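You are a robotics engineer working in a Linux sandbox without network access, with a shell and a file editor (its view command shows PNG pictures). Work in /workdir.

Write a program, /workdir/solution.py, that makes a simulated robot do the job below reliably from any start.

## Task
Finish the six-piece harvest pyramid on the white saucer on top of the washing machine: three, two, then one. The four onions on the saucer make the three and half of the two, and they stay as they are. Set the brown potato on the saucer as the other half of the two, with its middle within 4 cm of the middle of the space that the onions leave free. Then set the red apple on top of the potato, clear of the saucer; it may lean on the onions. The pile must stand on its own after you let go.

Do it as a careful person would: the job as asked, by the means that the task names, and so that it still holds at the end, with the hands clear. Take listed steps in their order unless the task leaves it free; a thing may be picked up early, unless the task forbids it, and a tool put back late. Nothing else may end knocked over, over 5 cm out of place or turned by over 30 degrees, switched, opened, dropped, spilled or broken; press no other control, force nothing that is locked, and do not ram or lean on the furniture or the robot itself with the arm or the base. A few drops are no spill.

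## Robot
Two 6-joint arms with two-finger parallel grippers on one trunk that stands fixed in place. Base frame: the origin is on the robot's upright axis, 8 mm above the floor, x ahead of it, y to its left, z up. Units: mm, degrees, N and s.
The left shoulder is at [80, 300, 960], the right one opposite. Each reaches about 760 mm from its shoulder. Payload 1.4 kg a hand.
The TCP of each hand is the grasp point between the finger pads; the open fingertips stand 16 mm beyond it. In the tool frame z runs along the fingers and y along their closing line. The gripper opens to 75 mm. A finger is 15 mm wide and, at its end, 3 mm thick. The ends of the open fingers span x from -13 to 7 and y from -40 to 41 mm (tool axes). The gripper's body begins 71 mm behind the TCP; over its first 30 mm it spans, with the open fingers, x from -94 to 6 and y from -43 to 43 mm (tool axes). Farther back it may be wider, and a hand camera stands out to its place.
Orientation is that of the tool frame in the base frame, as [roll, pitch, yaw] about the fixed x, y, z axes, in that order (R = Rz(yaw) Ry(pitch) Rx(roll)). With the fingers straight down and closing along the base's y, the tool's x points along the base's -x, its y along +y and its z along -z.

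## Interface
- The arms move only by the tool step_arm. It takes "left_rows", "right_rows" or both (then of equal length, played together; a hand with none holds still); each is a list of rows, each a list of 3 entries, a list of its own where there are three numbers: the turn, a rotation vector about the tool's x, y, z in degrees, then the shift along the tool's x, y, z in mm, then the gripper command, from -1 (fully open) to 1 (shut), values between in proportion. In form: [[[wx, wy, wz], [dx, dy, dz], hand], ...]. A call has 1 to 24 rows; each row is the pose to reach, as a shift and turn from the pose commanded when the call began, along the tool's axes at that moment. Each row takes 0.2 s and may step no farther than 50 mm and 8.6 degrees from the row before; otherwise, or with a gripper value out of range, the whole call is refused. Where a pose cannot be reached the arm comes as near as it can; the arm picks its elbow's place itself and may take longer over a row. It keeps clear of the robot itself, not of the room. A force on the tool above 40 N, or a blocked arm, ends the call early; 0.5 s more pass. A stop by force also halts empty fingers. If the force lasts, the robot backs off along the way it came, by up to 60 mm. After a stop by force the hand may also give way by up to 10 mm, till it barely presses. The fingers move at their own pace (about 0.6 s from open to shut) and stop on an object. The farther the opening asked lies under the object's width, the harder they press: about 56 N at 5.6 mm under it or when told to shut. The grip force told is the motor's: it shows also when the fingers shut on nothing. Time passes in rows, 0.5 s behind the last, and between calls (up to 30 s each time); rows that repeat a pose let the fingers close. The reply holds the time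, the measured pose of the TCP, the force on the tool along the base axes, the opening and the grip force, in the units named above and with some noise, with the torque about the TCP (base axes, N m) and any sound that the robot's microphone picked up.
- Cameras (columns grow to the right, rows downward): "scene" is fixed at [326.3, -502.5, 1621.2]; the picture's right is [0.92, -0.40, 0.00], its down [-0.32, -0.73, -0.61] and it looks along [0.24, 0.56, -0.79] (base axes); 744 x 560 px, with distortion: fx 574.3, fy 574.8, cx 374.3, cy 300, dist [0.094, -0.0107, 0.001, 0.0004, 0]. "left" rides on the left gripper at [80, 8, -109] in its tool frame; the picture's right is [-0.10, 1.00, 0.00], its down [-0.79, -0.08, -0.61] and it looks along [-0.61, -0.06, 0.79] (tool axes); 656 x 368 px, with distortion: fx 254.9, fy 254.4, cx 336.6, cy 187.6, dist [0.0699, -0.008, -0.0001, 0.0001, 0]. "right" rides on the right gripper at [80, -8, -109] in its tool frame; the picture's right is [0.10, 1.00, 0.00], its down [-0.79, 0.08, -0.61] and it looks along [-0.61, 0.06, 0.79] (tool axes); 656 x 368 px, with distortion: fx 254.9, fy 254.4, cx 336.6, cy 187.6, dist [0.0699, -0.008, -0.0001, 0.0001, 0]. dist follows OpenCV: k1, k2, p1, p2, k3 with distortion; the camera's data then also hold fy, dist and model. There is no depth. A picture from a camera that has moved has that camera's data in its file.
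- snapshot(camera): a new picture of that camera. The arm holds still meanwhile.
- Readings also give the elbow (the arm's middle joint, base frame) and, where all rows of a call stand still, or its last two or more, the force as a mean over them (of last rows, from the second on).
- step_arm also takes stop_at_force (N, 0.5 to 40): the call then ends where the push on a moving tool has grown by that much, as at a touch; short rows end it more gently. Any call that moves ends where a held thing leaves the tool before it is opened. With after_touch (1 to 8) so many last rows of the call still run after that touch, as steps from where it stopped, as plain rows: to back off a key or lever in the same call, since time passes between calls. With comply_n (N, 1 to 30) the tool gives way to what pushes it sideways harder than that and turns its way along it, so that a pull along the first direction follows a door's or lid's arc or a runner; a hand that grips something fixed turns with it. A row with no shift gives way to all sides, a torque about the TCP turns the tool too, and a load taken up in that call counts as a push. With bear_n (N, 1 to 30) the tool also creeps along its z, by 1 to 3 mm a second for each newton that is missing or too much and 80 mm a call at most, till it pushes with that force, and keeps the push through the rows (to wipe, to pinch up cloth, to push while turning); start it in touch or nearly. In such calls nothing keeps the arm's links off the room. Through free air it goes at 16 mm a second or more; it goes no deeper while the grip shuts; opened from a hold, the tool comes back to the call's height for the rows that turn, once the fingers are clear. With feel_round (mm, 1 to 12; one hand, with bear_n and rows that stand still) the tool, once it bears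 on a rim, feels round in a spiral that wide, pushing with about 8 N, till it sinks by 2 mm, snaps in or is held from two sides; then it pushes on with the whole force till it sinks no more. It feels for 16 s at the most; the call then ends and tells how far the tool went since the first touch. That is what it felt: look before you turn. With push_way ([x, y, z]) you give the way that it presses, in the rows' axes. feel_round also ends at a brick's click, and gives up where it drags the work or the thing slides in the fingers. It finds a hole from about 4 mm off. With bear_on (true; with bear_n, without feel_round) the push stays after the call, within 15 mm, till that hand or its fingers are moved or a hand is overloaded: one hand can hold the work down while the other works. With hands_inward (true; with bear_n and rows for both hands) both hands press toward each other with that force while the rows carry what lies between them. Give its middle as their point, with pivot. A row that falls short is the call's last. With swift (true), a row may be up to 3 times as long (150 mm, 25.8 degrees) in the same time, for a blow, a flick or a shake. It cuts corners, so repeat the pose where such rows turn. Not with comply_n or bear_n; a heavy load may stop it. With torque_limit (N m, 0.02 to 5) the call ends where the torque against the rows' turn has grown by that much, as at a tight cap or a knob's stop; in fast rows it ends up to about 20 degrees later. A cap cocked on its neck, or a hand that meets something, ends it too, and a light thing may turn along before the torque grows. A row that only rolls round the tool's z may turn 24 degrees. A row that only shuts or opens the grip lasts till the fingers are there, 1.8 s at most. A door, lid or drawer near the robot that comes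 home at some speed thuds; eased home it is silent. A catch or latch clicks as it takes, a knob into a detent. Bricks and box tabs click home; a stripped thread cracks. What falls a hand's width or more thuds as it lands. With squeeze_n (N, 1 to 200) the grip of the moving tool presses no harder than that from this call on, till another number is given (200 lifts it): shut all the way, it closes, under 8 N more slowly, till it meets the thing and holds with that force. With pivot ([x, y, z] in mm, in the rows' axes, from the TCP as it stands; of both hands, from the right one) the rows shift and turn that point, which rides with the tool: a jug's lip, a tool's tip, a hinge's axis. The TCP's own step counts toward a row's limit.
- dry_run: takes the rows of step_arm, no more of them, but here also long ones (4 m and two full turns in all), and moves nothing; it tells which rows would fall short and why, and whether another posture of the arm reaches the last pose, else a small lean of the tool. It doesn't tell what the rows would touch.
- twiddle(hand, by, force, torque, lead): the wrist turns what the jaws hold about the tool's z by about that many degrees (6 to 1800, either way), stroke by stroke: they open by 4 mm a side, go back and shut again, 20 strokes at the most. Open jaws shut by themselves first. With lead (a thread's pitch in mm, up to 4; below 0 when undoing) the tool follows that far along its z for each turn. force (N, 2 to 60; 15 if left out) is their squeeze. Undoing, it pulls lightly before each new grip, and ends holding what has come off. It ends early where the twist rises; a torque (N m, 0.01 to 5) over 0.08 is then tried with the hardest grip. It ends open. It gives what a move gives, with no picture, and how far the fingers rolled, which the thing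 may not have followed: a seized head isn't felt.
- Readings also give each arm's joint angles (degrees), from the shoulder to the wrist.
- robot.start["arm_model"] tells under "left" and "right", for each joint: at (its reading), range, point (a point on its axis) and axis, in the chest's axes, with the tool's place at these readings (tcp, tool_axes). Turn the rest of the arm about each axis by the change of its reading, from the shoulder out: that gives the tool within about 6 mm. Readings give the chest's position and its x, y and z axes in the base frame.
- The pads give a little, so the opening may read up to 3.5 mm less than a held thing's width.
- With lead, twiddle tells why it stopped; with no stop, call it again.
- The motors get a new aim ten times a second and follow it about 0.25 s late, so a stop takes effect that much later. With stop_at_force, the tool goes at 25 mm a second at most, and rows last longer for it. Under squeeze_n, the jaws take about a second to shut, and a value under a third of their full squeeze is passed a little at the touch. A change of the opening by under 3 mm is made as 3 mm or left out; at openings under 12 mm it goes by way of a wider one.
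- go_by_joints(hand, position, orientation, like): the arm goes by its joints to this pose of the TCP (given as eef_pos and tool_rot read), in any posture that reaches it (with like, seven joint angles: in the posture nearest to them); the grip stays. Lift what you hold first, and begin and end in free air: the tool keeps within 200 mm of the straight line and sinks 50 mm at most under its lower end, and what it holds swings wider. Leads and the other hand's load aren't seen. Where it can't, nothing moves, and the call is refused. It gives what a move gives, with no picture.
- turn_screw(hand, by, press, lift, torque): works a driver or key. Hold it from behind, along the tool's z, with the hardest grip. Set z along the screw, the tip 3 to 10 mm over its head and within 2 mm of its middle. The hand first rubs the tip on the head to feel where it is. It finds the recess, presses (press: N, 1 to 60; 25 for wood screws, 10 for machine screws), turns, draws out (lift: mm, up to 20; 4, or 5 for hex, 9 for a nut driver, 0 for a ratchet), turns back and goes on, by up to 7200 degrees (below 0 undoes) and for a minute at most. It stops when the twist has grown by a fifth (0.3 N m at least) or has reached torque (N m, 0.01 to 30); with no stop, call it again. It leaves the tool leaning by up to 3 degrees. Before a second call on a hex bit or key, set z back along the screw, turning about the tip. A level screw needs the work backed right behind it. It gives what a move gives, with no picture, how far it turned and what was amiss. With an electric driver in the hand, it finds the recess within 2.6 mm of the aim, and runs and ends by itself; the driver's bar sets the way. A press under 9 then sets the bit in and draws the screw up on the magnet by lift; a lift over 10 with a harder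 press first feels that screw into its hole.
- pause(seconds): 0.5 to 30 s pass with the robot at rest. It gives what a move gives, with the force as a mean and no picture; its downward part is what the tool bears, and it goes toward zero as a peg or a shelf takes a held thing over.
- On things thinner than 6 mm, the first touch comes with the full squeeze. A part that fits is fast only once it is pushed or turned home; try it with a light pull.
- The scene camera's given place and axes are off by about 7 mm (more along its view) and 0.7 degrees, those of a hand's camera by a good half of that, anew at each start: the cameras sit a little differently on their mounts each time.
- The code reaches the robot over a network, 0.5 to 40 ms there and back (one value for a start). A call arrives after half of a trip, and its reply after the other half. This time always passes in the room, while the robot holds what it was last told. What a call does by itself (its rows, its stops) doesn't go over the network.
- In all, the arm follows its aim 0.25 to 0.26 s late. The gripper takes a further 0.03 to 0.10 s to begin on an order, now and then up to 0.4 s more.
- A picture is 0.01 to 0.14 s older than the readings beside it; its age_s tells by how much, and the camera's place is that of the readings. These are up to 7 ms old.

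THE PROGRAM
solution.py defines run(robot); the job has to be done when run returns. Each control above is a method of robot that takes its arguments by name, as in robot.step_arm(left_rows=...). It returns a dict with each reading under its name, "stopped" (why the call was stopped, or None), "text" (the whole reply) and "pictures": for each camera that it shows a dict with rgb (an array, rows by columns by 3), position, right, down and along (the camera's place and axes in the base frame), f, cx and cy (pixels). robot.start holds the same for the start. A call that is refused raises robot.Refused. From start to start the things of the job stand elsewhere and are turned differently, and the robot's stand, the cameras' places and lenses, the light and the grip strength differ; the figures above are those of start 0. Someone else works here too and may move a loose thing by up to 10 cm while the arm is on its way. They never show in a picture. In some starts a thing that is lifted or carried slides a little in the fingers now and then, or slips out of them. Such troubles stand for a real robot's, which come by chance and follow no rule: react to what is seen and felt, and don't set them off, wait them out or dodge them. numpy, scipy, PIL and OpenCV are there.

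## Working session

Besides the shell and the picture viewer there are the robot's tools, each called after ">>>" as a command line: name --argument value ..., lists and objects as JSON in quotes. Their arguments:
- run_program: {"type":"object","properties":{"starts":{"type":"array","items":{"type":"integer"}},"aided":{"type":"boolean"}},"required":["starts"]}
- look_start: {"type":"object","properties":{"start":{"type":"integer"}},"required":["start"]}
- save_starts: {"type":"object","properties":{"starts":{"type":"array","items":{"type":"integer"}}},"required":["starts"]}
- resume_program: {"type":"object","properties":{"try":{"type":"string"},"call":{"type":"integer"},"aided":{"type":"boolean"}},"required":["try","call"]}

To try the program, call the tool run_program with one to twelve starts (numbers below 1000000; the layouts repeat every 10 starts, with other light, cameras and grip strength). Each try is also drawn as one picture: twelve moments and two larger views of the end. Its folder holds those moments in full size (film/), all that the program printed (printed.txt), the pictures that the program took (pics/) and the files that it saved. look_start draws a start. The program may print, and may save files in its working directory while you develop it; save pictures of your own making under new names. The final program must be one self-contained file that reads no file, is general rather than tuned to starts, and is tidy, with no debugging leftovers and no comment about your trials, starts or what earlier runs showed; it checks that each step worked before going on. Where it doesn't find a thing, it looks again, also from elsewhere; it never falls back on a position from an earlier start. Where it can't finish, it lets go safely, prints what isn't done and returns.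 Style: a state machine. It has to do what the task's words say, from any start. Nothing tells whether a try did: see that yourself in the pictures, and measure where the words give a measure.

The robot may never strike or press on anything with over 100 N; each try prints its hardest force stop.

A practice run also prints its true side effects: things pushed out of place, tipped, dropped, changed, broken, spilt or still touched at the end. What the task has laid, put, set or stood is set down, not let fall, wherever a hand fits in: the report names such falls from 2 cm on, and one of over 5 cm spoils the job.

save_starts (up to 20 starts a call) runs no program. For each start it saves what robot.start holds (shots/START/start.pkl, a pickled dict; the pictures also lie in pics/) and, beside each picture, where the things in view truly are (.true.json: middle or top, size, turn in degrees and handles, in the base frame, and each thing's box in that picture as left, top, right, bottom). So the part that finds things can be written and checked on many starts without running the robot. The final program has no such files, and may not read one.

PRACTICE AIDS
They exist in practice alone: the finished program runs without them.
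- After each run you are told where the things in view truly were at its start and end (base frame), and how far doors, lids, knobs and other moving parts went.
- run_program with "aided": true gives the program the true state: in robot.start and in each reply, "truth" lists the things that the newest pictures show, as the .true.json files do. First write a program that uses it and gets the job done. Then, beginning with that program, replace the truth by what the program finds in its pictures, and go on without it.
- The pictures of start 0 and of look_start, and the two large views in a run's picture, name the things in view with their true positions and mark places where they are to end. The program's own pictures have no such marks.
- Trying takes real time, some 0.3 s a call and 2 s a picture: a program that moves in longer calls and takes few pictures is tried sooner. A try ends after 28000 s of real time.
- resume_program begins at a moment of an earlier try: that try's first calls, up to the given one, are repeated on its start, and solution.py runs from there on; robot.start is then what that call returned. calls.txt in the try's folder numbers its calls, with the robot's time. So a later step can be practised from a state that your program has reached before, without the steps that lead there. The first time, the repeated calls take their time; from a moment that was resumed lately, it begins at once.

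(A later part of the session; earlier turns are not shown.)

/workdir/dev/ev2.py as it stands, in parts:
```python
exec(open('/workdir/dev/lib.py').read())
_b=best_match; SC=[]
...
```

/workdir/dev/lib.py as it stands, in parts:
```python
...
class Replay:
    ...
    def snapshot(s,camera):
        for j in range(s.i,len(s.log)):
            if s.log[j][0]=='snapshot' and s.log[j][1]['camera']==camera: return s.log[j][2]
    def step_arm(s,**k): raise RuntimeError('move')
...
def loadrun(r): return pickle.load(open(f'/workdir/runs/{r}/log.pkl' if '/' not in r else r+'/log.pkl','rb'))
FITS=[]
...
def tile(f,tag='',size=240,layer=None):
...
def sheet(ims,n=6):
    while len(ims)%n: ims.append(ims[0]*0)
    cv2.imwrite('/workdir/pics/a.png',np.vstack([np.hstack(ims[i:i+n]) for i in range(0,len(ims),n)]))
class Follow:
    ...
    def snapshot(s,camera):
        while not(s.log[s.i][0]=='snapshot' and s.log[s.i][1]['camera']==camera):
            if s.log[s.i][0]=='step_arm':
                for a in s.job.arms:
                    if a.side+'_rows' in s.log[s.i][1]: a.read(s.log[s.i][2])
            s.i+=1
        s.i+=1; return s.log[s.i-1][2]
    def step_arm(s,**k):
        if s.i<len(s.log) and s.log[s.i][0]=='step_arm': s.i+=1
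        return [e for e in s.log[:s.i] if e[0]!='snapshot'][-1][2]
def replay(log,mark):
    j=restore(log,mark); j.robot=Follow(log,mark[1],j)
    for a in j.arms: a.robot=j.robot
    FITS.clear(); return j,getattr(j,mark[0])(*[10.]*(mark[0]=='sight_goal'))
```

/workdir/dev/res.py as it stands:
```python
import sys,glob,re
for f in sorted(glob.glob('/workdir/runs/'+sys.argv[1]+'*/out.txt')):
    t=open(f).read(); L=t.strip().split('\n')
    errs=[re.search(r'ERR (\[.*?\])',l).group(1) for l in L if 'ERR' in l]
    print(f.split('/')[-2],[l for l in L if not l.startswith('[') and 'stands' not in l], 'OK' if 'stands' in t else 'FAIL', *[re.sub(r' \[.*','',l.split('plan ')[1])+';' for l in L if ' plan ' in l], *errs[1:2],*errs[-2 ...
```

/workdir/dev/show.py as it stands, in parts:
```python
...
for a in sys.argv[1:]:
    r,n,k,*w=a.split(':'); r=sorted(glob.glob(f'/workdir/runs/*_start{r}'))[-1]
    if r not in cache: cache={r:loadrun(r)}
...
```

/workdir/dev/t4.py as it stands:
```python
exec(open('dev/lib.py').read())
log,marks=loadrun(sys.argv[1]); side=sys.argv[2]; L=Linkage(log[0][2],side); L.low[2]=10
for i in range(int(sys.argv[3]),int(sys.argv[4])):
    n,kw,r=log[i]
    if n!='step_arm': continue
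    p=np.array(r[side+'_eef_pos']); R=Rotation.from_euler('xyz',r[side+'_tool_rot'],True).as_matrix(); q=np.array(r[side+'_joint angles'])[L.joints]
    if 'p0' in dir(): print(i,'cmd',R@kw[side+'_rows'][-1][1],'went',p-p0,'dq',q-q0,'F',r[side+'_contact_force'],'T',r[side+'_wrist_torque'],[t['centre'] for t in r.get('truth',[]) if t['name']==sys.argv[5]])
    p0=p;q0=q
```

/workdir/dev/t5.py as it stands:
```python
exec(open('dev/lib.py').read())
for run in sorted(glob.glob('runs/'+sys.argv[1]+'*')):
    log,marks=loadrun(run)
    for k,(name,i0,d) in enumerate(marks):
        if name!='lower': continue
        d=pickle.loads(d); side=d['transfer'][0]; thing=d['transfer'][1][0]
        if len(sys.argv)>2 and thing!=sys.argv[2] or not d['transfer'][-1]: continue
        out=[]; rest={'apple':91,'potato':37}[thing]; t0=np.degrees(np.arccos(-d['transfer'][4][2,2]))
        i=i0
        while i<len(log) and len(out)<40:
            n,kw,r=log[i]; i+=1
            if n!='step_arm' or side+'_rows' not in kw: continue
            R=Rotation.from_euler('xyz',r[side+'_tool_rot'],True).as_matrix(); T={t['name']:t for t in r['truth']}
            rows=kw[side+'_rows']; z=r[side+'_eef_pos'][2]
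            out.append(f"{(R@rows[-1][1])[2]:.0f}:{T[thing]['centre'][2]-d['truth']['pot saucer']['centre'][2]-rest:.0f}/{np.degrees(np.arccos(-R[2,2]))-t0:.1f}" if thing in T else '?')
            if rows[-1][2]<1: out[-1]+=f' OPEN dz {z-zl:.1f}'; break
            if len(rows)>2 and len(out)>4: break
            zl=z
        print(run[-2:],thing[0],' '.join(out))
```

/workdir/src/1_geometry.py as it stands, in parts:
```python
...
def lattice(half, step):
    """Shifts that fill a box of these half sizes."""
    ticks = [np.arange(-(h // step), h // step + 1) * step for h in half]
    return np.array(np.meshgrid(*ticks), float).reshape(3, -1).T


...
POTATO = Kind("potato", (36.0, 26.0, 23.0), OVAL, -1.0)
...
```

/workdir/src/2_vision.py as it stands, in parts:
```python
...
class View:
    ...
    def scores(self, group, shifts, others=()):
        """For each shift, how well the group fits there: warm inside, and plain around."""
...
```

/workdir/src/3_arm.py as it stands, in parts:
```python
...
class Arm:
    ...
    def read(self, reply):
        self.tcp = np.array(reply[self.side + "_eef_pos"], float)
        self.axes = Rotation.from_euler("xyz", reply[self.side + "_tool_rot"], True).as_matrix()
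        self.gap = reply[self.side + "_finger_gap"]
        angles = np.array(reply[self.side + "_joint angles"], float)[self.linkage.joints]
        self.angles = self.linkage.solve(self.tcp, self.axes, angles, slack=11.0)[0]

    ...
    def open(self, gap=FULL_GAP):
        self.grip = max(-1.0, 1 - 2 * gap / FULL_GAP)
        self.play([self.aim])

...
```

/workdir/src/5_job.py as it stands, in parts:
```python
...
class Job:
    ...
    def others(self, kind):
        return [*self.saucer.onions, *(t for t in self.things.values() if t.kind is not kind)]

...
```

>>> run_program --starts '[50,51,52,53,54,55,56,57,58,59]' --aided true

```text
start 50: the program ran to its end; ended at 157 s after 132 calls; force stops 0; side effects: apple on the floor; picture: runs/013_start50/film.png
truly, at the start (base frame, mm): potato middle [518.0, 221.0, 864.0], turned -22.0 degrees; pot saucer middle [688.0, 53.0, 854.0], turned 1.0 degrees; apple middle [758.0, -180.0, 872.0], turned 121.0 degrees; washing machine power button middle [367.0, -215.0, 794.0], slid to -0.0 (shut 0.0, open 3.0); detergent drawer middle [418.0, 231.0, 758.0], slid to 0.0 (shut 0.0, open 140.0); washing machine start button middle [367.0, -215.0, 748.0], slid to -0.0 (shut 0.0, open 3.0); washing machine programme dial middle [349.0, 39.0, 769.0], turned to -0.0 degrees (shut 0.0, open 240.0); onion middle [704.0, 114.0, 895.0], turned 1.0 degrees; onion middle [655.0, 18.0, 895.0], turned 1.0 degrees; onion middle [710.0, 54.0, 895.0], turned 1.0 degrees; walnut middle [814.0, 221.0, 856.0], turned 1.0 degrees; onion middle [707.0, -8.0, 895.0], turned 1.0 degrees
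truly, at the end (base frame, mm): potato middle [637.0, 90.0, 891.0], turned -34.0 degrees; pot saucer middle [688.0, 53.0, 854.0], turned 1.0 degrees; washing machine power button middle [367.0, -215.0, 794.0], slid to -0.0 (shut 0.0, open 3.0); detergent drawer middle [418.0, 231.0, 758.0], slid to 0.0 (shut 0.0, open 140.0); washing machine start button middle [367.0, -215.0, 748.0], slid to -0.0 (shut 0.0, open 3.0); washing machine programme dial middle [349.0, 39.0, 769.0], turned to 0.0 degrees (shut 0.0, open 240.0)
truly, parts that move: washing machine power button slides from 0 (shut) to 3 (open) mm: -0 at the start, -0 to -0 on the way, -0 at the end; detergent drawer slides from 0 (shut) to 140 (open) mm: 0 at the start, 0 to 0 on the way, 0 at the end; washing machine start button slides from 0 (shut) to 3 (open) mm: -0 at the start, -0 to -0 on the way, -0 at the end; washing machine programme dial turns from 0 (shut) to 240 (open) degrees: -0 at the start, -0 to -0 on the way, 0 at the end

start 51: the program ran to its end; ended at 136 s after 117 calls; force stops 0; side effects: none; picture: runs/013_start51/film.png
truly, at the start (base frame, mm): potato middle [586.0, 294.0, 868.0], turned -26.0 degrees; pot saucer middle [729.0, 70.0, 859.0], turned 5.0 degrees; apple middle [667.0, -155.0, 876.0], turned -34.0 degrees; washing machine power button middle [468.0, -213.0, 798.0], slid to -0.0 (shut 0.0, open 3.0); detergent drawer middle [492.0, 236.0, 762.0], slid to 0.0 (shut 0.0, open 140.0); washing machine start button middle [468.0, -213.0, 752.0], slid to -0.0 (shut 0.0, open 3.0); washing machine programme dial middle [435.0, 41.0, 773.0], turned to -0.0 degrees (shut 0.0, open 240.0); onion middle [742.0, 133.0, 900.0], turned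 5.0 degrees; onion middle [698.0, 34.0, 900.0], turned 5.0 degrees; onion middle [751.0, 72.0, 900.0], turned 5.0 degrees
truly, at the end (base frame, mm): potato middle [676.0, 104.0, 896.0], turned -34.0 degrees; pot saucer middle [729.0, 70.0, 859.0], turned 5.0 degrees; apple middle [679.0, 104.0, 950.0], turned -3.0 degrees; washing machine power button middle [468.0, -213.0, 798.0], slid to -0.0 (shut 0.0, open 3.0); detergent drawer middle [492.0, 236.0, 762.0], slid to 0.0 (shut 0.0, open 140.0); washing machine start button middle [468.0, -213.0, 752.0], slid to -0.0 (shut 0.0, open 3.0); washing machine programme dial middle [435.0, 41.0, 773.0], turned to -0.0 degrees (shut 0.0, open 240.0)
truly, parts that move: washing machine power button slides from 0 (shut) to 3 (open) mm: -0 at the start, -0 to -0 on the way, -0 at the end; detergent drawer slides from 0 (shut) to 140 (open) mm: 0 at the start, 0 to 0 on the way, 0 at the end; washing machine start button slides from 0 (shut) to 3 (open) mm: -0 at the start, -0 to -0 on the way, -0 at the end; washing machine programme dial turns from 0 (shut) to 240 (open) degrees: -0 at the start, -0 to -0 on the way, -0 at the end

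start 52: the program ran to its end; ended at 153 s after 136 calls; force stops 0; side effects: apple on the floor; picture: runs/013_start52/film.png
truly, at the start (base frame, mm): potato middle [654.0, 238.0, 876.0], turned -75.0 degrees; pot saucer middle [615.0, -2.0, 867.0], turned 6.0 degrees; apple middle [694.0, -234.0, 884.0], turned 1.0 degrees; onion middle [584.0, -40.0, 908.0], turned 6.0 degrees; onion middle [626.0, 60.0, 908.0], turned 6.0 degrees; onion middle [639.0, -61.0, 908.0], turned 6.0 degrees; walnut middle [726.0, 176.0, 869.0], turned 6.0 degrees; onion middle [636.0, 0.0, 908.0], turned 6.0 degrees
truly, at the end (base frame, mm): potato middle [552.0, 16.0, 905.0], turned -34.0 degrees; pot saucer middle [615.0, -2.0, 867.0], turned 6.0 degrees; onion middle [585.0, -40.0, 908.0], turned 6.0 degrees; onion middle [626.0, 60.0, 908.0], turned 6.0 degrees
truly, parts that move: washing machine programme dial turns from 0 (shut) to 240 (open) degrees: -0 at the start, -0 to -0 on the way, -0 at the end; washer water tap turns from 0 (shut) to 90 (open) degrees: 90 at the start, 90 to 90 on the way, 90 at the end; washing machine power button slides from 0 (shut) to 3 (open) mm: -0 at the start, -0 to -0 on the way, -0 at the end; washing machine start button slides from 0 (shut) to 3 (open) mm: -0 at the start, -0 to -0 on the way, -0 at the end; washing machine door turns from 0 (shut) to 120 (open) degrees: 14 at the start, 14 to 14 on the way, 14 at the end

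start 53: the program ran to its end; ended at 92 s after 84 calls; force stops 0; side effects: none; picture: runs/013_start53/film.png
truly, at the start (base frame, mm): potato middle [513.0, 184.0, 879.0], turned -48.0 degrees; pot saucer middle [527.0, 32.0, 870.0], turned 3.0 degrees; apple middle [542.0, -165.0, 887.0], turned 4.0 degrees; washing machine power button middle [401.0, -236.0, 809.0], slid to -0.0 (shut 0.0, open 3.0); washing machine start button middle [401.0, -236.0, 763.0], slid to -0.0 (shut 0.0, open 3.0); detergent drawer middle [438.0, 212.0, 773.0], slid to 0.0 (shut 0.0, open 140.0); onion middle [542.0, 94.0, 911.0], turned 3.0 degrees; walnut middle [648.0, 204.0, 871.0], turned 3.0 degrees; washing machine programme dial middle [375.0, 18.0, 784.0], turned to -0.0 degrees (shut 0.0, open 240.0); onion middle [549.0, 33.0, 911.0], turned 3.0 degrees; onion middle [549.0, -28.0, 911.0], turned 3.0 degrees; onion middle [495.0, -4.0, 911.0], turned 3.0 degrees
truly, at the end (base frame, mm): potato middle [480.0, 70.0, 907.0], turned -24.0 degrees; pot saucer middle [527.0, 32.0, 870.0], turned 3.0 degrees; apple middle [479.0, 72.0, 961.0], turned 27.0 degrees; washing machine power button middle [401.0, -236.0, 809.0], slid to -0.0 (shut 0.0, open 3.0); onion middle [542.0, 94.0, 911.0], turned 3.0 degrees; washing machine start button middle [401.0, -236.0, 763.0], slid to -0.0 (shut 0.0, open 3.0); detergent drawer middle [438.0, 212.0, 773.0], slid to 0.0 (shut 0.0, open 140.0); onion middle [495.0, -4.0, 911.0], turned 3.0 degrees; onion middle [549.0, -28.0, 911.0], turned 3.0 degrees; onion middle [549.0, 33.0, 911.0], turned 3.0 degrees; walnut middle [648.0, 204.0, 871.0], turned 3.0 degrees; washing machine programme dial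 middle [375.0, 18.0, 784.0], turned to -0.0 degrees (shut 0.0, open 240.0)
truly, parts that move: washing machine power button slides from 0 (shut) to 3 (open) mm: -0 at the start, -0 to -0 on the way, -0 at the end; washing machine start button slides from 0 (shut) to 3 (open) mm: -0 at the start, -0 to -0 on the way, -0 at the end; detergent drawer slides from 0 (shut) to 140 (open) mm: 0 at the start, 0 to 0 on the way, 0 at the end; washing machine programme dial turns from 0 (shut) to 240 (open) degrees: -0 at the start, -0 to -0 on the way, -0 at the end

start 54: the program ran to its end; ended at 140 s after 123 calls; force stops 0; side effects: none; picture: runs/013_start54/film.png
truly, at the start (base frame, mm): potato middle [631.0, 272.0, 865.0], turned 45.0 degrees; pot saucer middle [660.0, 74.0, 856.0], turned 6.0 degrees; apple middle [751.0, -129.0, 873.0], turned 103.0 degrees; washing machine power button middle [457.0, -209.0, 795.0], slid to -0.0 (shut 0.0, open 3.0); detergent drawer middle [471.0, 240.0, 759.0], slid to 0.0 (shut 0.0, open 140.0); washing machine start button middle [457.0, -209.0, 749.0], slid to -0.0 (shut 0.0, open 3.0); washing machine programme dial middle [418.0, 44.0, 770.0], turned to -0.0 degrees (shut 0.0, open 240.0); onion middle [672.0, 137.0, 897.0], turned 6.0 degrees; onion middle [630.0, 37.0, 897.0], turned 6.0 degrees; onion middle [682.0, 77.0, 897.0], turned 6.0 degrees; walnut middle [772.0, 252.0, 857.0], turned 6.0 degrees; onion middle [685.0, 16.0, 897.0], turned 6.0 degrees
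truly, at the end (base frame, mm): potato middle [607.0, 112.0, 893.0], turned -10.0 degrees; pot saucer middle [660.0, 74.0, 856.0], turned 6.0 degrees; apple middle [608.0, 111.0, 947.0], turned 133.0 degrees; washing machine power button middle [457.0, -209.0, 795.0], slid to -0.0 (shut 0.0, open 3.0); detergent drawer middle [471.0, 240.0, 759.0], slid to 0.0 (shut 0.0, open 140.0); washing machine start button middle [457.0, -209.0, 749.0], slid to -0.0 (shut 0.0, open 3.0); washing machine programme dial middle [418.0, 44.0, 770.0], turned to -0.0 degrees (shut 0.0, open 240.0); onion middle [672.0, 137.0, 897.0], turned 6.0 degrees; onion middle [630.0, 37.0, 897.0], turned 6.0 degrees; onion middle [682.0, 77.0, 897.0], turned 6.0 degrees
truly, parts that move: washing machine power button slides from 0 (shut) to 3 (open) mm: -0 at the start, -0 to -0 on the way, -0 at the end; detergent drawer slides from 0 (shut) to 140 (open) mm: 0 at the start, 0 to 0 on the way, 0 at the end; washing machine start button slides from 0 (shut) to 3 (open) mm: -0 at the start, -0 to -0 on the way, -0 at the end; washing machine programme dial turns from 0 (shut) to 240 (open) degrees: -0 at the start, -0 to -0 on the way, -0 at the end

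start 55: the program ran to its end; ended at 97 s after 85 calls; force stops 0; side effects: none; picture: runs/013_start55/film.png
truly, at the start (base frame, mm): potato middle [651.0, 202.0, 873.0], turned 179.0 degrees; pot saucer middle [655.0, -25.0, 864.0], turned 2.0 degrees; apple middle [631.0, -276.0, 881.0], turned 29.0 degrees; washing machine power button middle [421.0, -291.0, 803.0], slid to -0.0 (shut 0.0, open 3.0); washing machine start button middle [421.0, -291.0, 757.0], slid to -0.0 (shut 0.0, open 3.0); detergent drawer middle [471.0, 155.0, 767.0], slid to 0.0 (shut 0.0, open 140.0); washing machine programme dial middle [402.0, -37.0, 778.0], turned to -0.0 degrees (shut 0.0, open 240.0); onion middle [622.0, -60.0, 905.0], turned 2.0 degrees; onion middle [674.0, -85.0, 905.0], turned 2.0 degrees; onion middle [671.0, 36.0, 905.0], turned 2.0 degrees; onion middle [677.0, -24.0, 905.0], turned 2.0 degrees; walnut middle [780.0, 143.0, 865.0], turned 2.0 degrees
truly, at the end (base frame, mm): potato middle [597.0, -6.0, 902.0], turned 159.0 degrees; pot saucer middle [655.0, -25.0, 864.0], turned 2.0 degrees; apple middle [597.0, -7.0, 957.0], turned 62.0 degrees; washing machine power button middle [421.0, -291.0, 803.0], slid to -0.0 (shut 0.0, open 3.0); washing machine start button middle [421.0, -291.0, 757.0], slid to -0.0 (shut 0.0, open 3.0); detergent drawer middle [471.0, 155.0, 767.0], slid to 0.0 (shut 0.0, open 140.0); washing machine programme dial middle [402.0, -37.0, 778.0], turned to -0.0 degrees (shut 0.0, open 240.0); onion middle [623.0, -62.0, 905.0], turned -4.0 degrees; onion middle [674.0, -86.0, 905.0], turned 1.0 degrees
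truly, parts that move: washing machine power button slides from 0 (shut) to 3 (open) mm: -0 at the start, -0 to -0 on the way, -0 at the end; washing machine start button slides from 0 (shut) to 3 (open) mm: -0 at the start, -0 to -0 on the way, -0 at the end; detergent drawer slides from 0 (shut) to 140 (open) mm: 0 at the start, 0 to 0 on the way, 0 at the end; washing machine programme dial turns from 0 (shut) to 240 (open) degrees: -0 at the start, -0 to -0 on the way, -0 at the end

start 56: the program ran to its end; ended at 94 s after 83 calls; force stops 0; side effects: none; picture: runs/013_start56/film.png
truly, at the start (base frame, mm): potato middle [585.0, 197.0, 863.0], turned 12.0 degrees; pot saucer middle [522.0, -33.0, 854.0], turned -5.0 degrees; apple middle [417.0, -284.0, 871.0], turned 127.0 degrees; washing machine power button middle [358.0, -279.0, 793.0], slid to -0.0 (shut 0.0, open 3.0); washing machine start button middle [358.0, -279.0, 747.0], slid to -0.0 (shut 0.0, open 3.0); detergent drawer middle [461.0, 158.0, 758.0], slid to 0.0 (shut 0.0, open 140.0); onion middle [484.0, -64.0, 895.0], turned -5.0 degrees; onion middle [534.0, -96.0, 895.0], turned -5.0 degrees; washing machine programme dial middle [370.0, -24.0, 768.0], turned to -0.0 degrees (shut 0.0, open 240.0); onion middle [545.0, 26.0, 895.0], turned -5.0 degrees; walnut middle [666.0, 119.0, 856.0], turned -5.0 degrees; onion middle [543.0, -35.0, 895.0], turned -5.0 degrees
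truly, at the end (base frame, mm): potato middle [479.0, 12.0, 891.0], turned -36.0 degrees; pot saucer middle [522.0, -33.0, 854.0], turned -5.0 degrees; apple middle [476.0, 10.0, 945.0], turned 160.0 degrees; washing machine power button middle [358.0, -279.0, 793.0], slid to -0.0 (shut 0.0, open 3.0); onion middle [485.0, -64.0, 895.0], turned -5.0 degrees; onion middle [534.0, -96.0, 895.0], turned -5.0 degrees; washing machine start button middle [358.0, -279.0, 747.0], slid to -0.0 (shut 0.0, open 3.0); onion middle [544.0, -35.0, 895.0], turned -5.0 degrees; onion middle [545.0, 26.0, 895.0], turned -5.0 degrees; detergent drawer middle [461.0, 158.0, 758.0], slid to 0.0 (shut 0.0, open 140.0); washing machine programme dial middle [370.0, -24.0, 768.0], turned to -0.0 degrees (shut 0.0, open 240.0); walnut middle [666.0, 119.0, 856.0], turned -5.0 degrees
truly, parts that move: washing machine power button slides from 0 (shut) to 3 (open) mm: -0 at the start, -0 to -0 on the way, -0 at the end; washing machine start button slides from 0 (shut) to 3 (open) mm: -0 at the start, -0 to -0 on the way, -0 at the end; detergent drawer slides from 0 (shut) to 140 (open) mm: 0 at the start, 0 to 0 on the way, 0 at the end; washing machine programme dial turns from 0 (shut) to 240 (open) degrees: -0 at the start, -0 to -0 on the way, -0 at the end

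start 57: the program ran to its end; ended at 111 s after 102 calls; force stops 0; side effects: none; picture: runs/013_start57/film.png
truly, at the start (base frame, mm): potato middle [641.0, 107.0, 874.0], turned -118.0 degrees; pot saucer middle [546.0, -164.0, 865.0], turned -6.0 degrees; apple middle [642.0, -326.0, 882.0], turned 163.0 degrees; washing machine power button middle [348.0, -305.0, 804.0], slid to -0.0 (shut 0.0, open 3.0); washing machine start button middle [348.0, -305.0, 758.0], slid to -0.0 (shut 0.0, open 3.0); onion middle [508.0, -195.0, 906.0], turned -6.0 degrees; onion middle [557.0, -227.0, 906.0], turned -6.0 degrees; detergent drawer middle [455.0, 131.0, 769.0], slid to 0.0 (shut 0.0, open 140.0); onion middle [568.0, -167.0, 906.0], turned -6.0 degrees; onion middle [570.0, -106.0, 906.0], turned -6.0 degrees; washing machine programme dial middle [363.0, -50.0, 779.0], turned to -0.0 degrees (shut 0.0, open 240.0); walnut middle [692.0, -13.0, 867.0], turned -6.0 degrees
truly, at the end (base frame, mm): potato middle [500.0, -124.0, 902.0], turned 167.0 degrees; pot saucer middle [546.0, -164.0, 865.0], turned -6.0 degrees; apple middle [504.0, -125.0, 956.0], turned 179.0 degrees; onion middle [508.0, -195.0, 906.0], turned -6.0 degrees; onion middle [557.0, -227.0, 906.0], turned -6.0 degrees; washing machine power button middle [348.0, -305.0, 804.0], slid to -0.0 (shut 0.0, open 3.0); onion middle [568.0, -167.0, 906.0], turned -6.0 degrees; onion middle [570.0, -106.0, 906.0], turned -6.0 degrees; washing machine start button middle [348.0, -305.0, 758.0], slid to -0.0 (shut 0.0, open 3.0); detergent drawer middle [455.0, 131.0, 769.0], slid to 0.0 (shut 0.0, open 140.0); washing machine programme dial middle [363.0, -50.0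, 779.0], turned to -0.0 degrees (shut 0.0, open 240.0)
truly, parts that move: washing machine power button slides from 0 (shut) to 3 (open) mm: -0 at the start, -0 to -0 on the way, -0 at the end; washing machine start button slides from 0 (shut) to 3 (open) mm: -0 at the start, -0 to -0 on the way, -0 at the end; detergent drawer slides from 0 (shut) to 140 (open) mm: 0 at the start, 0 to 0 on the way, 0 at the end; washing machine programme dial turns from 0 (shut) to 240 (open) degrees: -0 at the start, -0 to -0 on the way, -0 at the end

start 58: the program ran to its end; ended at 146 s after 124 calls; force stops 0; side effects: none; picture: runs/013_start58/film.png
truly, at the start (base frame, mm): potato middle [756.0, 345.0, 865.0], turned -10.0 degrees; pot saucer middle [736.0, 99.0, 855.0], turned 6.0 degrees; apple middle [729.0, -133.0, 873.0], turned 106.0 degrees; detergent drawer middle [436.0, 251.0, 759.0], slid to 0.0 (shut 0.0, open 140.0); washing machine power button middle [424.0, -198.0, 795.0], slid to -0.0 (shut 0.0, open 3.0); washing machine start button middle [424.0, -198.0, 748.0], slid to -0.0 (shut 0.0, open 3.0); washing machine programme dial middle [384.0, 55.0, 770.0], turned to -0.0 degrees (shut 0.0, open 240.0); onion middle [748.0, 162.0, 896.0], turned 6.0 degrees; onion middle [706.0, 62.0, 896.0], turned 6.0 degrees; onion middle [758.0, 102.0, 896.0], turned 6.0 degrees; onion middle [761.0, 41.0, 896.0], turned 6.0 degrees
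truly, at the end (base frame, mm): potato middle [685.0, 134.0, 892.0], turned -38.0 degrees; pot saucer middle [736.0, 99.0, 855.0], turned 6.0 degrees; apple middle [687.0, 133.0, 946.0], turned 137.0 degrees; washing machine power button middle [424.0, -198.0, 795.0], slid to -0.0 (shut 0.0, open 3.0); detergent drawer middle [436.0, 251.0, 759.0], slid to 0.0 (shut 0.0, open 140.0); washing machine start button middle [424.0, -198.0, 748.0], slid to -0.0 (shut 0.0, open 3.0); washing machine programme dial middle [384.0, 55.0, 770.0], turned to -0.0 degrees (shut 0.0, open 240.0)
truly, parts that move: detergent drawer slides from 0 (shut) to 140 (open) mm: 0 at the start, 0 to 0 on the way, 0 at the end; washing machine power button slides from 0 (shut) to 3 (open) mm: -0 at the start, -0 to -0 on the way, -0 at the end; washing machine start button slides from 0 (shut) to 3 (open) mm: -0 at the start, -0 to -0 on the way, -0 at the end; washing machine programme dial turns from 0 (shut) to 240 (open) degrees: -0 at the start, -0 to -0 on the way, -0 at the end; washer water tap turns from 0 (shut) to 90 (open) degrees: 90 at the start, 90 to 90 on the way, 90 at the end

start 59: the program ran to its end; ended at 91 s after 81 calls; force stops 0; side effects: none; picture: runs/013_start59/film.png
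truly, at the start (base frame, mm): potato middle [453.0, 215.0, 864.0], turned -114.0 degrees; pot saucer middle [550.0, 43.0, 855.0], turned 1.0 degrees; apple middle [495.0, -128.0, 872.0], turned 157.0 degrees; washing machine power button middle [376.0, -307.0, 794.0], slid to -0.0 (shut 0.0, open 3.0); washing machine start button middle [376.0, -307.0, 748.0], slid to -0.0 (shut 0.0, open 3.0); detergent drawer middle [428.0, 139.0, 759.0], slid to 0.0 (shut 0.0, open 140.0); onion middle [567.0, 104.0, 896.0], turned 1.0 degrees; washing machine programme dial middle [359.0, -52.0, 769.0], turned to -0.0 degrees (shut 0.0, open 240.0); walnut middle [676.0, 211.0, 857.0], turned 1.0 degrees; onion middle [572.0, 44.0, 896.0], turned 1.0 degrees; onion middle [517.0, 8.0, 896.0], turned 1.0 degrees; onion middle [570.0, -17.0, 896.0], turned 1.0 degrees
truly, at the end (base frame, mm): potato middle [504.0, 78.0, 892.0], turned 178.0 degrees; pot saucer middle [550.0, 43.0, 855.0], turned 1.0 degrees; apple middle [506.0, 77.0, 946.0], turned 176.0 degrees; washing machine power button middle [376.0, -307.0, 794.0], slid to -0.0 (shut 0.0, open 3.0); onion middle [567.0, 104.0, 896.0], turned 1.0 degrees; washing machine start button middle [376.0, -307.0, 748.0], slid to -0.0 (shut 0.0, open 3.0); onion middle [517.0, 8.0, 896.0], turned 1.0 degrees; detergent drawer middle [428.0, 139.0, 759.0], slid to 0.0 (shut 0.0, open 140.0); onion middle [572.0, 44.0, 896.0], turned 1.0 degrees; onion middle [570.0, -18.0, 896.0], turned 1.0 degrees; walnut middle [676.0, 211.0, 857.0], turned 1.0 degrees
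truly, parts that move: washing machine power button slides from 0 (shut) to 3 (open) mm: -0 at the start, -0 to -0 on the way, -0 at the end; washing machine start button slides from 0 (shut) to 3 (open) mm: -0 at the start, -0 to -0 on the way, -0 at the end; detergent drawer slides from 0 (shut) to 140 (open) mm: 0 at the start, 0 to 0 on the way, 0 at the end; washing machine programme dial turns from 0 (shut) to 240 (open) degrees: -0 at the start, -0 to -0 on the way, -0 at the end
```

```bash
cd /workdir && python3 dev/res.py 013 | sed 's/Setback: the//g' | cut -c1-260; sed -n '19,30p' runs/013_start50/out.txt | cut -c1-170; echo; sed -n '2p;6,21p' runs/013_start52/out.txt | cut -c1-170
```

```text
013_start50 [' apple is not to be seen', ' apple is not to be seen', ' apple is not to be seen', ' apple is not to be seen', 'Not done: the apple is not on the potato. Last trouble: the apple is not to be seen.'] FAIL left potato tilt 46 az -9 -> -20; right ap
013_start51 [] OK left potato tilt 55 az -10 -> -18; right apple tilt 46 az 14 -> 32; left apple tilt 60 az -31 -> -18; [ 2.7 -1.  -1.4] [ 1.   0.3 -2. ]
013_start52 [' apple is not to be seen', ' apple is not to be seen', ' apple is not to be seen', ' apple is not to be seen', 'Not done: the apple is not on the potato. Last trouble: the apple is not to be seen.'] FAIL left potato tilt 51 az -46 -> -21; right a
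013_start53 [] OK left potato tilt 40 az -45 -> -20; right apple tilt 46 az 18 -> 42; [ 1.5 -2.9  2.8] [ 3.   1.1 -1.8]
013_start54 [] OK left potato tilt 46 az 36 -> -20; right apple tilt 60 az 14 -> 29; left apple tilt 46 az -36 -> -20; [ 3.2 -5.2 -2.2] [ 2.1  0.5 -1.4]
013_start55 [] OK left potato tilt 51 az -10 -> -29; right apple tilt 55 az 1 -> 35; [-0.1 -0.6 -0.8] [ 1.7  3.3 -4.6]
013_start56 [] OK left potato tilt 40 az 14 -> -35; right apple tilt 40 az 3 -> 37; [ 4.3 -3.4 -2.2] [ 5.5  4.1 -3.2]
013_start57 ['Setback: a move ended early (stopped in row 1 (left hand): the held thing left the tool; the commanded pose is now the measured one)'] OK left potato tilt 55 az 30 -> -35; right apple tilt 40 az -2 -> 21; [ 1.3  2.3 -3.8] [ 1.2  1.1 -1.9]
013_start58 [] OK left potato tilt 55 az 6 -> -21; right apple tilt 60 az 16 -> 33; left apple tilt 60 az -26 -> -13; [ 2.5 -4.2  1.1] [ 3.9  1.9 -2.7]
013_start59 [] OK left potato tilt 40 az 51 -> -19; right apple tilt 46 az 20 -> 39; [1.1 0.1 0.1] [ 0.7  2.8 -1.9]
[78 t95] survey 3 saucer [688.1  54.4 872.8] potato [-54.3  29.   46.2] y74 apple [-154.5  -55.1   30.4] y0 nut [121.  162.8  15.4] y0  TRUE p [-52.  36.  51.] y-33 t0 a 
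[78 t95] plan left apple tilt 51 az -32 -> -21 [633.7  83.3 944.9] True
[83 t104] approach drift [ 9.2 13.3 -9.6] load [-0.9  0.1  0.3] gap 74.9 q3 101  TRUE p [-52.  36.  51.] y-33 t0 a [-159.  -59.   32.] y147 t0
[87 t108] grasp drift [ 9.2 13.3 -9.6] load [5.1 0.8 4.9] gap 66.8 q3 93  TRUE p [-52.  36.  51.] y-33 t0 a [-159.  -58.   32.] y147 t0
[89 t112] carry drift [ 9.2 13.3 -9.6] load [5.1 0.8 4.9] gap 66.8 q3 70  TRUE p [-52.  36.  51.] y-33 t0 a [-90.  32. 133.] y158 t1
[93 t115]   sight True [-27.1   3.2  77.7] ERR [ 9.9  8.2 -2.3] drift [  9.9   7.2 -14.7] load [5.2 1.  5. ]
[96 t118]   sight True [ 0.7 -0.  61.8] ERR [10.7  9.  -4.2] drift [ 10.2   5.6 -18.6] load [5.9 1.3 5.4]
[105 t126]   touch True [ 0.4 -0.3 -2.9]
[107 t126]   sight True [ 2.5  0.4 53.8] ERR [12.5  9.4 -1.2] drift [ 12.2   6.3 -15.4] load [6.4 1.3 5.7]
[107 t126] lower drift [ 12.2   6.3 -15.4] load [6.4 1.3 5.7] gap 66.1 q3 66  TRUE p [-52.  36.  51.] y-33 t0 a [-62.  27. 106.] y154 t1
[110 t130] release drift [ 12.2   6.3 -15.4] load [6.4 1.3 5.7] gap 74.9 q3 78  TRUE p [-51.  37.  51.] y-34 t0 a [-658. -500. -779.] y-63 t110
[115 t137] survey 3 saucer [687.6  53.9 872.2] potato [-52.2  30.   45.8] y76 nut [115.1 162.4  15.4] y0  TRUE p [-51.  37.  51.] y-34 t0 a [ -679. -2006.  -819.] y5 t129

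[9 t8] plan left potato tilt 51 az -46 -> -21 [559.6  23.6 900.7] True
[24 t32]   sight True [-94.3  36.9 113.9] ERR [ 3.7 -3.1  1.9] drift [ -3.5 -13.9   8.2] load [ 2.3 -0.6  3.4]
[27 t34]   sight True [-66.7  37.8  69.7] ERR [-0.7 -2.2  0.7] drift [ -8.1 -14.3   6.7] load [ 2.2 -0.5  3.3]
[35 t41]   touch True [ 3.7 -1.7  2.1]
[36 t41] lower drift [ -8.1 -14.3   6.7] load [ 1.9 -0.6  3.1] gap 50.9 q3 90  TRUE p [-47.  34.  52.] y-41 t3 a [  79. -232.   31.] y1 t0
[39 t45] release drift [ -8.1 -14.3   6.7] load [ 1.9 -0.6  3.1] gap 74.9 q3 101  TRUE p [-47.  32.  51.] y-42 t0 a [  79. -232.   31.] y1 t0
[44 t51] survey 3 saucer [611.4 -10.2 877.7] apple [  82.7 -230.6   31.1] y0 potato [-53.1  27.   49.2] y64  TRUE p [-47.  32.  51.] y-42 t0 a [  79. -232.   31.] y1 t0 [
[44 t51] plan right apple tilt 51 az 5 -> 32 [558.3  16.8 952.9] True
[49 t61] approach drift [ 3.4 -7.8 -9.2] load [ 1.9 -0.6  3.1] gap 74.9 q3 76  TRUE p [-47.  32.  51.] y-42 t0 a [  79. -232.   31.] y1 t0
[54 t65] grasp drift [ 3.4 -7.8 -9.2] load [ 2.2 -1.   3. ] gap 66.7 q3 62  TRUE p [-47.  32.  51.] y-42 t0 a [  79. -231.   31.] y1 t0
[56 t71] carry drift [ 3.4 -7.8 -9.2] load [ 2.2 -1.   3. ] gap 66.7 q3 76  TRUE p [-47.  32.  51.] y-42 t0 a [-83.   9. 130.] y29 t0
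[60 t74]   sight True [-19.4 -16.2  73.4] ERR [15.6  6.8 -1.6] drift [  8.2  -7.7 -17.2] load [ 2.6 -0.8  3.2]
[63 t76]   sight True [-1.2 -3.1 65.7] ERR [13.8  5.9 -4.3] drift [  8.6 -10.1 -19.1] load [ 3.  -0.8  3.3]
[75 t85]   touch True [ 2.2  1.5 -4.1]
[77 t85]   sight True [ 2.   1.6 50.1] ERR [14.   6.6 -3.9] drift [  8.3 -10.1 -19. ] load [ 3.  -0.8  3.2]
[77 t85] lower drift [  8.3 -10.1 -19. ] load [ 3.  -0.8  3.2] gap 66.7 q3 73  TRUE p [-47.  33.  51.] y-42 t0 a [-59.  28. 105.] y29 t2
[80 t90] release drift [  8.3 -10.1 -19. ] load [ 3.  -0.8  3.2] gap 74.6 q3 84  TRUE p [-64.  20.  52.] y-36 t48 a [-289.    4.   31.] y-27 t0
```

```bash
cd /workdir && grep -h survey runs/013_start5*/out.txt | sed -E 's/.*potato (\[[^]]*\] y[-0-9]*).*TRUE p (\[[^]]*\] y[-0-9]* t[0-9]*).*/\1 \2/' | grep -E " 5[12]\.\]" | uniq | paste - - | head -20; cat > dev/t8.py <<'E'
exec(open('/workdir/dev/lib.py').read())
ims=[]
for a in sys.argv[1:]:
    r,k=a.split(':'); log,marks=loadrun(sorted(glob.glob(f'/workdir/runs/*_start{r}'))[-1])
    j,_=replay(log,[m for m in marks if m[0]=='survey'][int(k)]); p=j.things[POTATO]; sh=lattice((15,15,6),3)
    print(a,p.yaw,j.truth['potato']['yaw']%180)
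    for v in j.views: print(np.int32([100*v.scores([p._replace(yaw=y)],sh,j.others(POTATO)).max() for y in range(0,180,15)]))
    F=[f for f in FITS if f['group'][0].kind is POTATO]
    ims+=[tile(f,a,200) for f in F]+[tile(f,a,200,lambda v:v.produce) for f in F]
sheet(ims)
E
python3 dev/t8.py 50:1 52:1; sed -n '3,16p' runs/013_start57/out.txt | cut -c1-170
```

```text
[-54.   30.8  47.8] y74 [-52.  36.  51.] y-33 t0	[-54.3  29.   46.2] y74 [-52.  36.  51.] y-33 t0
[-52.2  30.   45.8] y76 [-51.  37.  51.] y-34 t0	[-51.6  30.4  46.2] y81 [-51.  37.  51.] y-34 t0
[-52.2  29.6  45.3] y78 [-51.  37.  51.] y-34 t0	[-52.3  30.5  45.7] y80 [-51.  37.  51.] y-34 t0
[-51.6  31.7  49.6] y157 [-53.  34.  51.] y-34 t0	[-51.   32.   48.6] y159 [-53.  34.  51.] y-34 t0
[-49.8  33.3  48.6] y162 [-53.  34.  51.] y-34 t0	[-53.1  27.   49.2] y64 [-47.  32.  51.] y-42 t0
[-63.7  28.   46.9] y65 [-64.  20.  52.] y-36 t48	[-64.2  27.5  45.3] y60 [-63.  18.  52.] y-34 t48
[-64.   29.2  45.3] y60 [-63.  18.  52.] y-34 t48	[-65.   28.8  44.1] y53 [-63.  18.  52.] y-34 t48
[-63.8  29.7  43.7] y53 [-63.  18.  52.] y-34 t48	[-46.8  35.2  50.4] y161 [-47.  38.  51.] y-24 t0
[-46.   34.9  49.8] y162 [-47.  38.  51.] y-24 t0	[-51.2  32.9  50.5] y-5 [-53.  38.  51.] y-10 t0
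[-51.5  33.8  49.5] y-6 [-53.  38.  51.] y-10 t0	[-51.5  34.4  49.3] y-5 [-53.  38.  51.] y-10 t0
[-58.7  22.1  52.1] y163 [-58.  19.  52.] y159 t48	[-60.2  20.9  52.1] y162 [-58.  19.  52.] y159 t48
[-43.   44.6  49. ] y146 [-43.  45.  51.] y-36 t0	[-42.7  43.9  48.7] y144 [-43.  45.  51.] y-36 t0
[-45.5  41.7  49.8] y165 [-46.  39.  51.] y167 t0	[-46.   41.4  49. ] y168 [-46.  40.  51.] y167 t0
[-52.6  34.6  50.4] y158 [-51.  35.  51.] y-38 t0	[-51.8  33.4  49.7] y157 [-51.  35.  51.] y-38 t0
[-52.   31.9  50.1] y157 [-51.  35.  51.] y-38 t0	[-43.2  34.5  50.1] y0 [-47.  35.  51.] y178 t0
[-44.6  35.3  52.5] y-0 [-46.  35.  51.] y178 t0	
50:1 73.71419299637958 147.0
[76 72 72 69 73 75 79 85 89 89 80 76]
[69 66 68 67 65 65 63 61 62 64 66 68]
[70 73 76 79 81 81 75 70 68 66 67 68]
52:1 63.52460363381873 138.0
[73 75 75 76 79 78 79 75 82 86 83 77]
[65 69 69 66 62 59 59 59 63 63 65 66]
[64 62 63 68 70 72 68 63 64 64 66 65]
[14 t19] approach drift [ 3.4  3.8 -6. ] load [0. 0. 0.] gap 75.1 q3 56  TRUE p [ 95. 271.  23.] y-118 t0 a [  96. -162.   31.] y163 t0
[18 t24] grasp drift [ 3.4  3.8 -6. ] load [2.8 0.8 2.2] gap 56.3 q3 49  TRUE p [ 95. 270.  23.] y-120 t0 a [  96. -162.   31.] y163 t0
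[20 t29] carry drift [ 3.4  3.8 -6. ] load [2.8 0.8 2.2] gap 56.3 q3 82  TRUE p [-72.  68.  96.] y176 t4 a [  96. -162.   31.] y163 t0
[24 t32]   sight True [-70.   70.3  95.4] ERR [ 2.   3.3 -3.6] drift [ 13.    4.3 -21.1] load [2.7 0.6 2.1]
[27 t34]   sight True [-52.7  53.3  77.2] ERR [ 1.3  2.3 -3.8] drift [ 13.8   5.9 -20.7] load [2.6 0.4 1.8]
Setback: a move ended early (stopped in row 1 (left hand): the held thing left the tool; the commanded pose is now the measured one)
[35 t42] recover drift [ 13.8   5.9 -20.7] load [2.6 0.4 1.8] gap 51.9 q3 75  TRUE p [-45.  40.  51.] y167 t0 a [  96. -162.   31.] y163 t0
[37 t44] carry drift [ 13.8   5.9 -20.7] load [2.6 0.4 1.8] gap 51.9 q3 81  TRUE p [-83.  67. 115.] y167 t1 a [  96. -162.   31.] y163 t0
[41 t46]   sight True [-76.5  70.2 109.9] ERR [ 7.5  2.2 -2.1] drift [ 18.2   7.1 -20.6] load [3.2 0.2 2.2]
[45 t49]   sight True [-54.4  48.3  73.2] ERR [ 5.6 -0.7 -2.8] drift [ 16.5   5.4 -20.9] load [3.3 0.4 2.2]
[55 t58]   touch True [ 2.8 -2.4 -2.6]
[56 t58] lower drift [ 16.5   5.4 -20.9] load [3.6 0.4 2.2] gap 51.6 q3 77  TRUE p [-47.  40.  51.] y167 t0 a [  96. -162.   31.] y163 t0
[59 t62] release drift [ 16.5   5.4 -20.9] load [3.6 0.4 2.2] gap 74.8 q3 90  TRUE p [-46.  39.  51.] y167 t0 a [  96. -162.   31.] y163 t0
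[64 t68] survey 3 saucer [ 553.2 -167.7  879. ] apple [  94.5 -157.2   30.7] y0 potato [-45.5  41.7  49.8] y165 nut [141.9 150.8  14.1] y-0  TRUE p [-46.  39.  51.] y167 
```

View /workdir/pics/a.png

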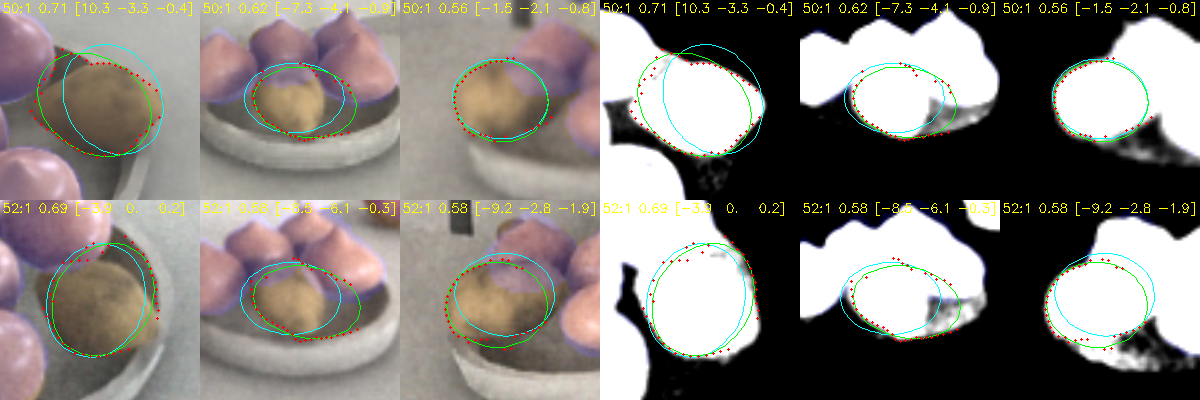

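```bash
cd /workdir && sed -n '7,10p' runs/013_start55/out.txt | cut -c1-130;  python3 dev/t4.py 013_start55 left 30 40 potato | sed 's/dq.*F/F/' | cut -c1-200; python3 dev/t5.py 013 | cut -c1-4,50-
```

```text
[27 t33]   sight True [-63.1  46.4  76.2] ERR [-0.1 -0.6 -0.8] drift [  5.  -10.9  -6.5] load [3.4 1.2 1.4]
[37 t42]   touch True [ 5.  -2.6  0.4]
[38 t42] lower drift [  5.  -10.9  -6.5] load [3.5 1.2 1.4] gap 50.2 q3 67  TRUE p [-44.  34.  51.] y163 t0 a [ -24. -251.   31.] 
[41 t47] release drift [  5.  -10.9  -6.5] load [3.5 1.2 1.4] gap 74.9 q3 82  TRUE p [-58.  19.  52.] y159 t48 a [ -24. -251.   31
31 cmd [ 1.6  4.4 -2.5] went [ 0.1  3.  -4.8] F [5.5, -2.4, 1.1] T [0.02, 0.04, -0.09] [[605.0, 13.0, 906.0]]
32 cmd [-0.6 -2.5 -2.5] went [-0.8 -1.9 -5.6] F [-3.5, 2.1, -1.7] T [0.03, 0.02, -0.02] [[605.0, 12.0, 901.0]]
33 cmd [ 1.3  1.5 -2.5] went [ 0.9  1.4 -0.2] F [-4.5, 1.7, -0.1] T [-0.01, 0.07, 0.0] [[605.0, 12.0, 901.0]]
34 cmd [-0.1 -1.  -2.5] went [ 0.3 -0.4 -0.1] F [-4.9, 2.8, -0.4] T [-0.01, 0.05, -0.04] [[605.0, 12.0, 901.0]]
35 cmd [-0.4 -0.6 -2.5] went [ 0.6 -1.   0.3] F [-1.0, 1.0, 0.0] T [0.04, 0.12, -0.07] [[606.0, 12.0, 901.0]]
36 cmd [-1.   0.4 -2.5] went [ 1.  -0.7  0. ] F [0.2, -0.3, 1.4] T [0.05, 0.12, -0.03] [[608.0, 11.0, 901.0]]
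37 cmd [-2.   1.2 -2.5] went [ 3.  -1.5  0.2] F [5.8, -3.1, 2.4] T [0.09, 0.23, -0.02] [[611.0, 9.0, 901.0]]
39 cmd [0. 0. 0.] went [-0.1 -0.4  0.2] F [0.1, -0.1, 0.4] T [0.01, 0.0, 0.01] [[608.0, 5.0, 904.0]]
50 p1/0.3 -2:1/0.8 -2:1/1.2 -2:1/1.5 0:0/1.6 OPEN dz -0.1
50 a0.0 -3:1/0.1 -2:1/0.7 -2:1/1.1 -2:1/1.4 0:0/1.8 OPEN dz 0.7
51 p/-0.3 -2:0/0.9 2:0/-0.1 -3:0/0.0 -3:0/-0.1 -3:0/0.1 -2:0/0.2 0:0/0.3 OPEN dz -0.2
51 a/-0.2 -2:0/0.2 -2:0/0.5 -2:0/0.8 -2:0/1.6 0:0/2.0 OPEN dz 0.9
52 p/0.2 -9:1/0.4 -2:1/1.0 -2:1/2.0 0:0/2.0 OPEN dz -0.2
52 a -2:2/0.0 -3:2/0.2 -2:0/0.6 -11:0/0.4 -2:0/0.6 -2:0/1.0 -3:0/1.7 0:-70/1.7 OPEN dz -0.1
52 a3 -3:3/2.3 0:-70/1.9 OPEN dz -3.3
53 p0.3 -3:1/0.8 -2:1/1.4 0:0/1.4 OPEN dz 0.0
53 a/0.0 -2:0/0.0 -3:0/0.7 -2:0/1.7 0:0/1.6 OPEN dz -0.1
54 p.3 -2:5/0.5 -2:0/0.5 -11:0/1.0 -3:0/1.3 0:0/1.1 OPEN dz -0.8
54 a/0.3 -3:1/0.2 -3:0/0.1 -2:0/0.6 -2:0/0.8 -3:0/1.5 0:0/1.2 OPEN dz -6.5
55 p0/0.0 -3:0/0.0 -3:0/0.1 -2:0/0.3 -2:0/0.7 -3:0/2.2 0:3/2.2 OPEN dz 0.2
55 a4/-0.2 -2:2/0.8 -5:2/1.0 -3:2/1.4 0:2/1.0 OPEN dz -2.4
56 p/-0.3 -2:3/0.1 -2:1/0.1 -3:0/0.5 -2:0/1.2 -3:0/2.1 0:0/2.2 OPEN dz 0.3
56 a-0.1 -2:1/-0.0 -3:1/0.3 -2:0/0.9 -3:0/1.6 0:0/1.6 OPEN dz 0.0
57 p6:7/0.5 -2:1/-0.0 4:5/0.8 -2:0/1.2 53:29/-1.1
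57 p/-0.1 -3:3/-0.2 -2:2/0.3 -3:1/0.6 -2:0/0.8 -2:0/1.7 0:0/1.7 OPEN dz -3.3
57 a6/0.0 -2:2/-0.2 -2:1/-0.1 -3:1/0.4 -2:1/1.3 0:0/1.2 OPEN dz 0.1
58 p0.7 -2:1/0.9 2:1/0.8 -2:1/1.0 -3:1/1.9 0:0/2.0 OPEN dz 0.3
58 a/-0.2 -3:7/-0.2 -2:8/0.5 -2:1/0.1 -3:0/0.1 -3:1/0.3 -3:1/0.6 -2:1/1.1 -2:1/1.8 0:0/2.5 OPEN dz 0.3
59 p7 -9:4/-0.1 -6:1/0.2 -3:1/0.9 -3:1/1.7 0:0/1.7 OPEN dz 0.1
59 a0/0.1 -2:0/0.3 -2:0/1.2 -3:1/2.1 0:0/2.1 OPEN dz -0.3
```

```bash
cd /workdir && sed -n '36,42p' runs/013_start55/calls.txt | cut -c1-150; cat > solution.py <<'E'
import numpy as np, cv2
def run(robot):
    ims=[]
    def say(tag,r):
        T={t['name']:t for t in r['truth']}; p=T['potato']
        print(tag,r.get('left_eef_pos'),r.get('left_tool_rot'),r.get('left_finger_gap'),p['centre'],p['yaw'],p['tilt'])
    def pic():
        ims.append(np.vstack([robot.snapshot(camera='left')['pictures']['left']['rgb'][::-1,::-1][60:,120:520], cv2.resize(robot.snapshot(camera='right')['pictures']['right']['rgb'][::-1,::-1][130:290,210:410],None,fx=2,fy=2)]))
    say('s',robot.start); pic()
    say('open',robot.step_arm(left_rows=[[[0,0,0],[0,0,0],1-2*67.2/75]])); pic()
    for i in range(4):
        say('back',robot.step_arm(left_rows=[[[0,0,0],[0,0,-8],1-2*67.2/75]]))
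        if i%2: pic()
    cv2.imwrite('mine.png',np.hstack(ims)[...,::-1])
E
```

```text
36 41.2 s step_arm
37 41.9 s step_arm
38 42.0 s snapshot
39 43.4 s step_arm
40 45.5 s step_arm
41 46.6 s step_arm
42 50.8 s step_arm
```

>>> resume_program --try "013_start55" --call 38 --aided true

```text
start 55: the program ran to its end; ended at 47 s after 13 calls; force stops 0; side effects: none; picture: runs/014_start55/film.png
truly, at the start (base frame, mm): potato middle [651.0, 202.0, 873.0], turned 179.0 degrees; pot saucer middle [655.0, -25.0, 864.0], turned 2.0 degrees; apple middle [631.0, -276.0, 881.0], turned 29.0 degrees; washing machine power button middle [421.0, -291.0, 803.0], slid to -0.0 (shut 0.0, open 3.0); washing machine start button middle [421.0, -291.0, 757.0], slid to -0.0 (shut 0.0, open 3.0); detergent drawer middle [471.0, 155.0, 767.0], slid to 0.0 (shut 0.0, open 140.0); washing machine programme dial middle [402.0, -37.0, 778.0], turned to -0.0 degrees (shut 0.0, open 240.0); onion middle [622.0, -60.0, 905.0], turned 2.0 degrees; onion middle [674.0, -85.0, 905.0], turned 2.0 degrees; onion middle [671.0, 36.0, 905.0], turned 2.0 degrees; onion middle [677.0, -24.0, 905.0], turned 2.0 degrees; walnut middle [780.0, 143.0, 865.0], turned 2.0 degrees
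truly, at the end (base frame, mm): potato middle [611.0, -4.0, 903.0], turned 158.0 degrees; pot saucer middle [655.0, -25.0, 864.0], turned 2.0 degrees; apple middle [631.0, -276.0, 881.0], turned 29.0 degrees; onion middle [674.0, 38.0, 905.0], turned -3.0 degrees; onion middle [622.0, -60.0, 905.0], turned 2.0 degrees; onion middle [677.0, -24.0, 905.0], turned 2.0 degrees; onion middle [674.0, -85.0, 905.0], turned 2.0 degrees; detergent drawer middle [471.0, 155.0, 767.0], slid to 0.0 (shut 0.0, open 140.0); walnut middle [780.0, 143.0, 865.0], turned 2.0 degrees; washing machine programme dial middle [402.0, -37.0, 778.0], turned to -0.0 degrees (shut 0.0, open 240.0)
truly, parts that move: washing machine power button slides from 0 (shut) to 3 (open) mm: -0 at the start, -0 to -0 on the way, -0 at the end; washing machine start button slides from 0 (shut) to 3 (open) mm: -0 at the start, -0 to -0 on the way, -0 at the end; detergent drawer slides from 0 (shut) to 140 (open) mm: 0 at the start, 0 to 0 on the way, 0 at the end; washing machine programme dial turns from 0 (shut) to 240 (open) degrees: -0 at the start, -0 to -0 on the way, -0 at the end
s [613.6, 3.4, 911.1] [179.9, 53.2, 151.2] 50.2 [611.0, 9.0, 901.0] 163.0 0
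open [613.5, 3.0, 911.3] [179.9, 53.2, 151.2] 67.3 [607.0, 4.0, 905.0] 163.0 15
back [603.9, 7.9, 901.0] [179.9, 51.7, 151.3] 67.3 [611.0, 9.0, 905.0] 163.0 6
back [598.1, 12.6, 904.9] [-180.0, 51.5, 151.4] 67.3 [607.0, 4.0, 904.0] 164.0 22
back [593.2, 14.8, 910.7] [179.9, 51.5, 151.4] 67.3 [612.0, -2.0, 903.0] 161.0 35
back [588.0, 17.9, 916.1] [179.9, 51.5, 151.4] 67.3 [611.0, -4.0, 903.0] 158.0 41
```

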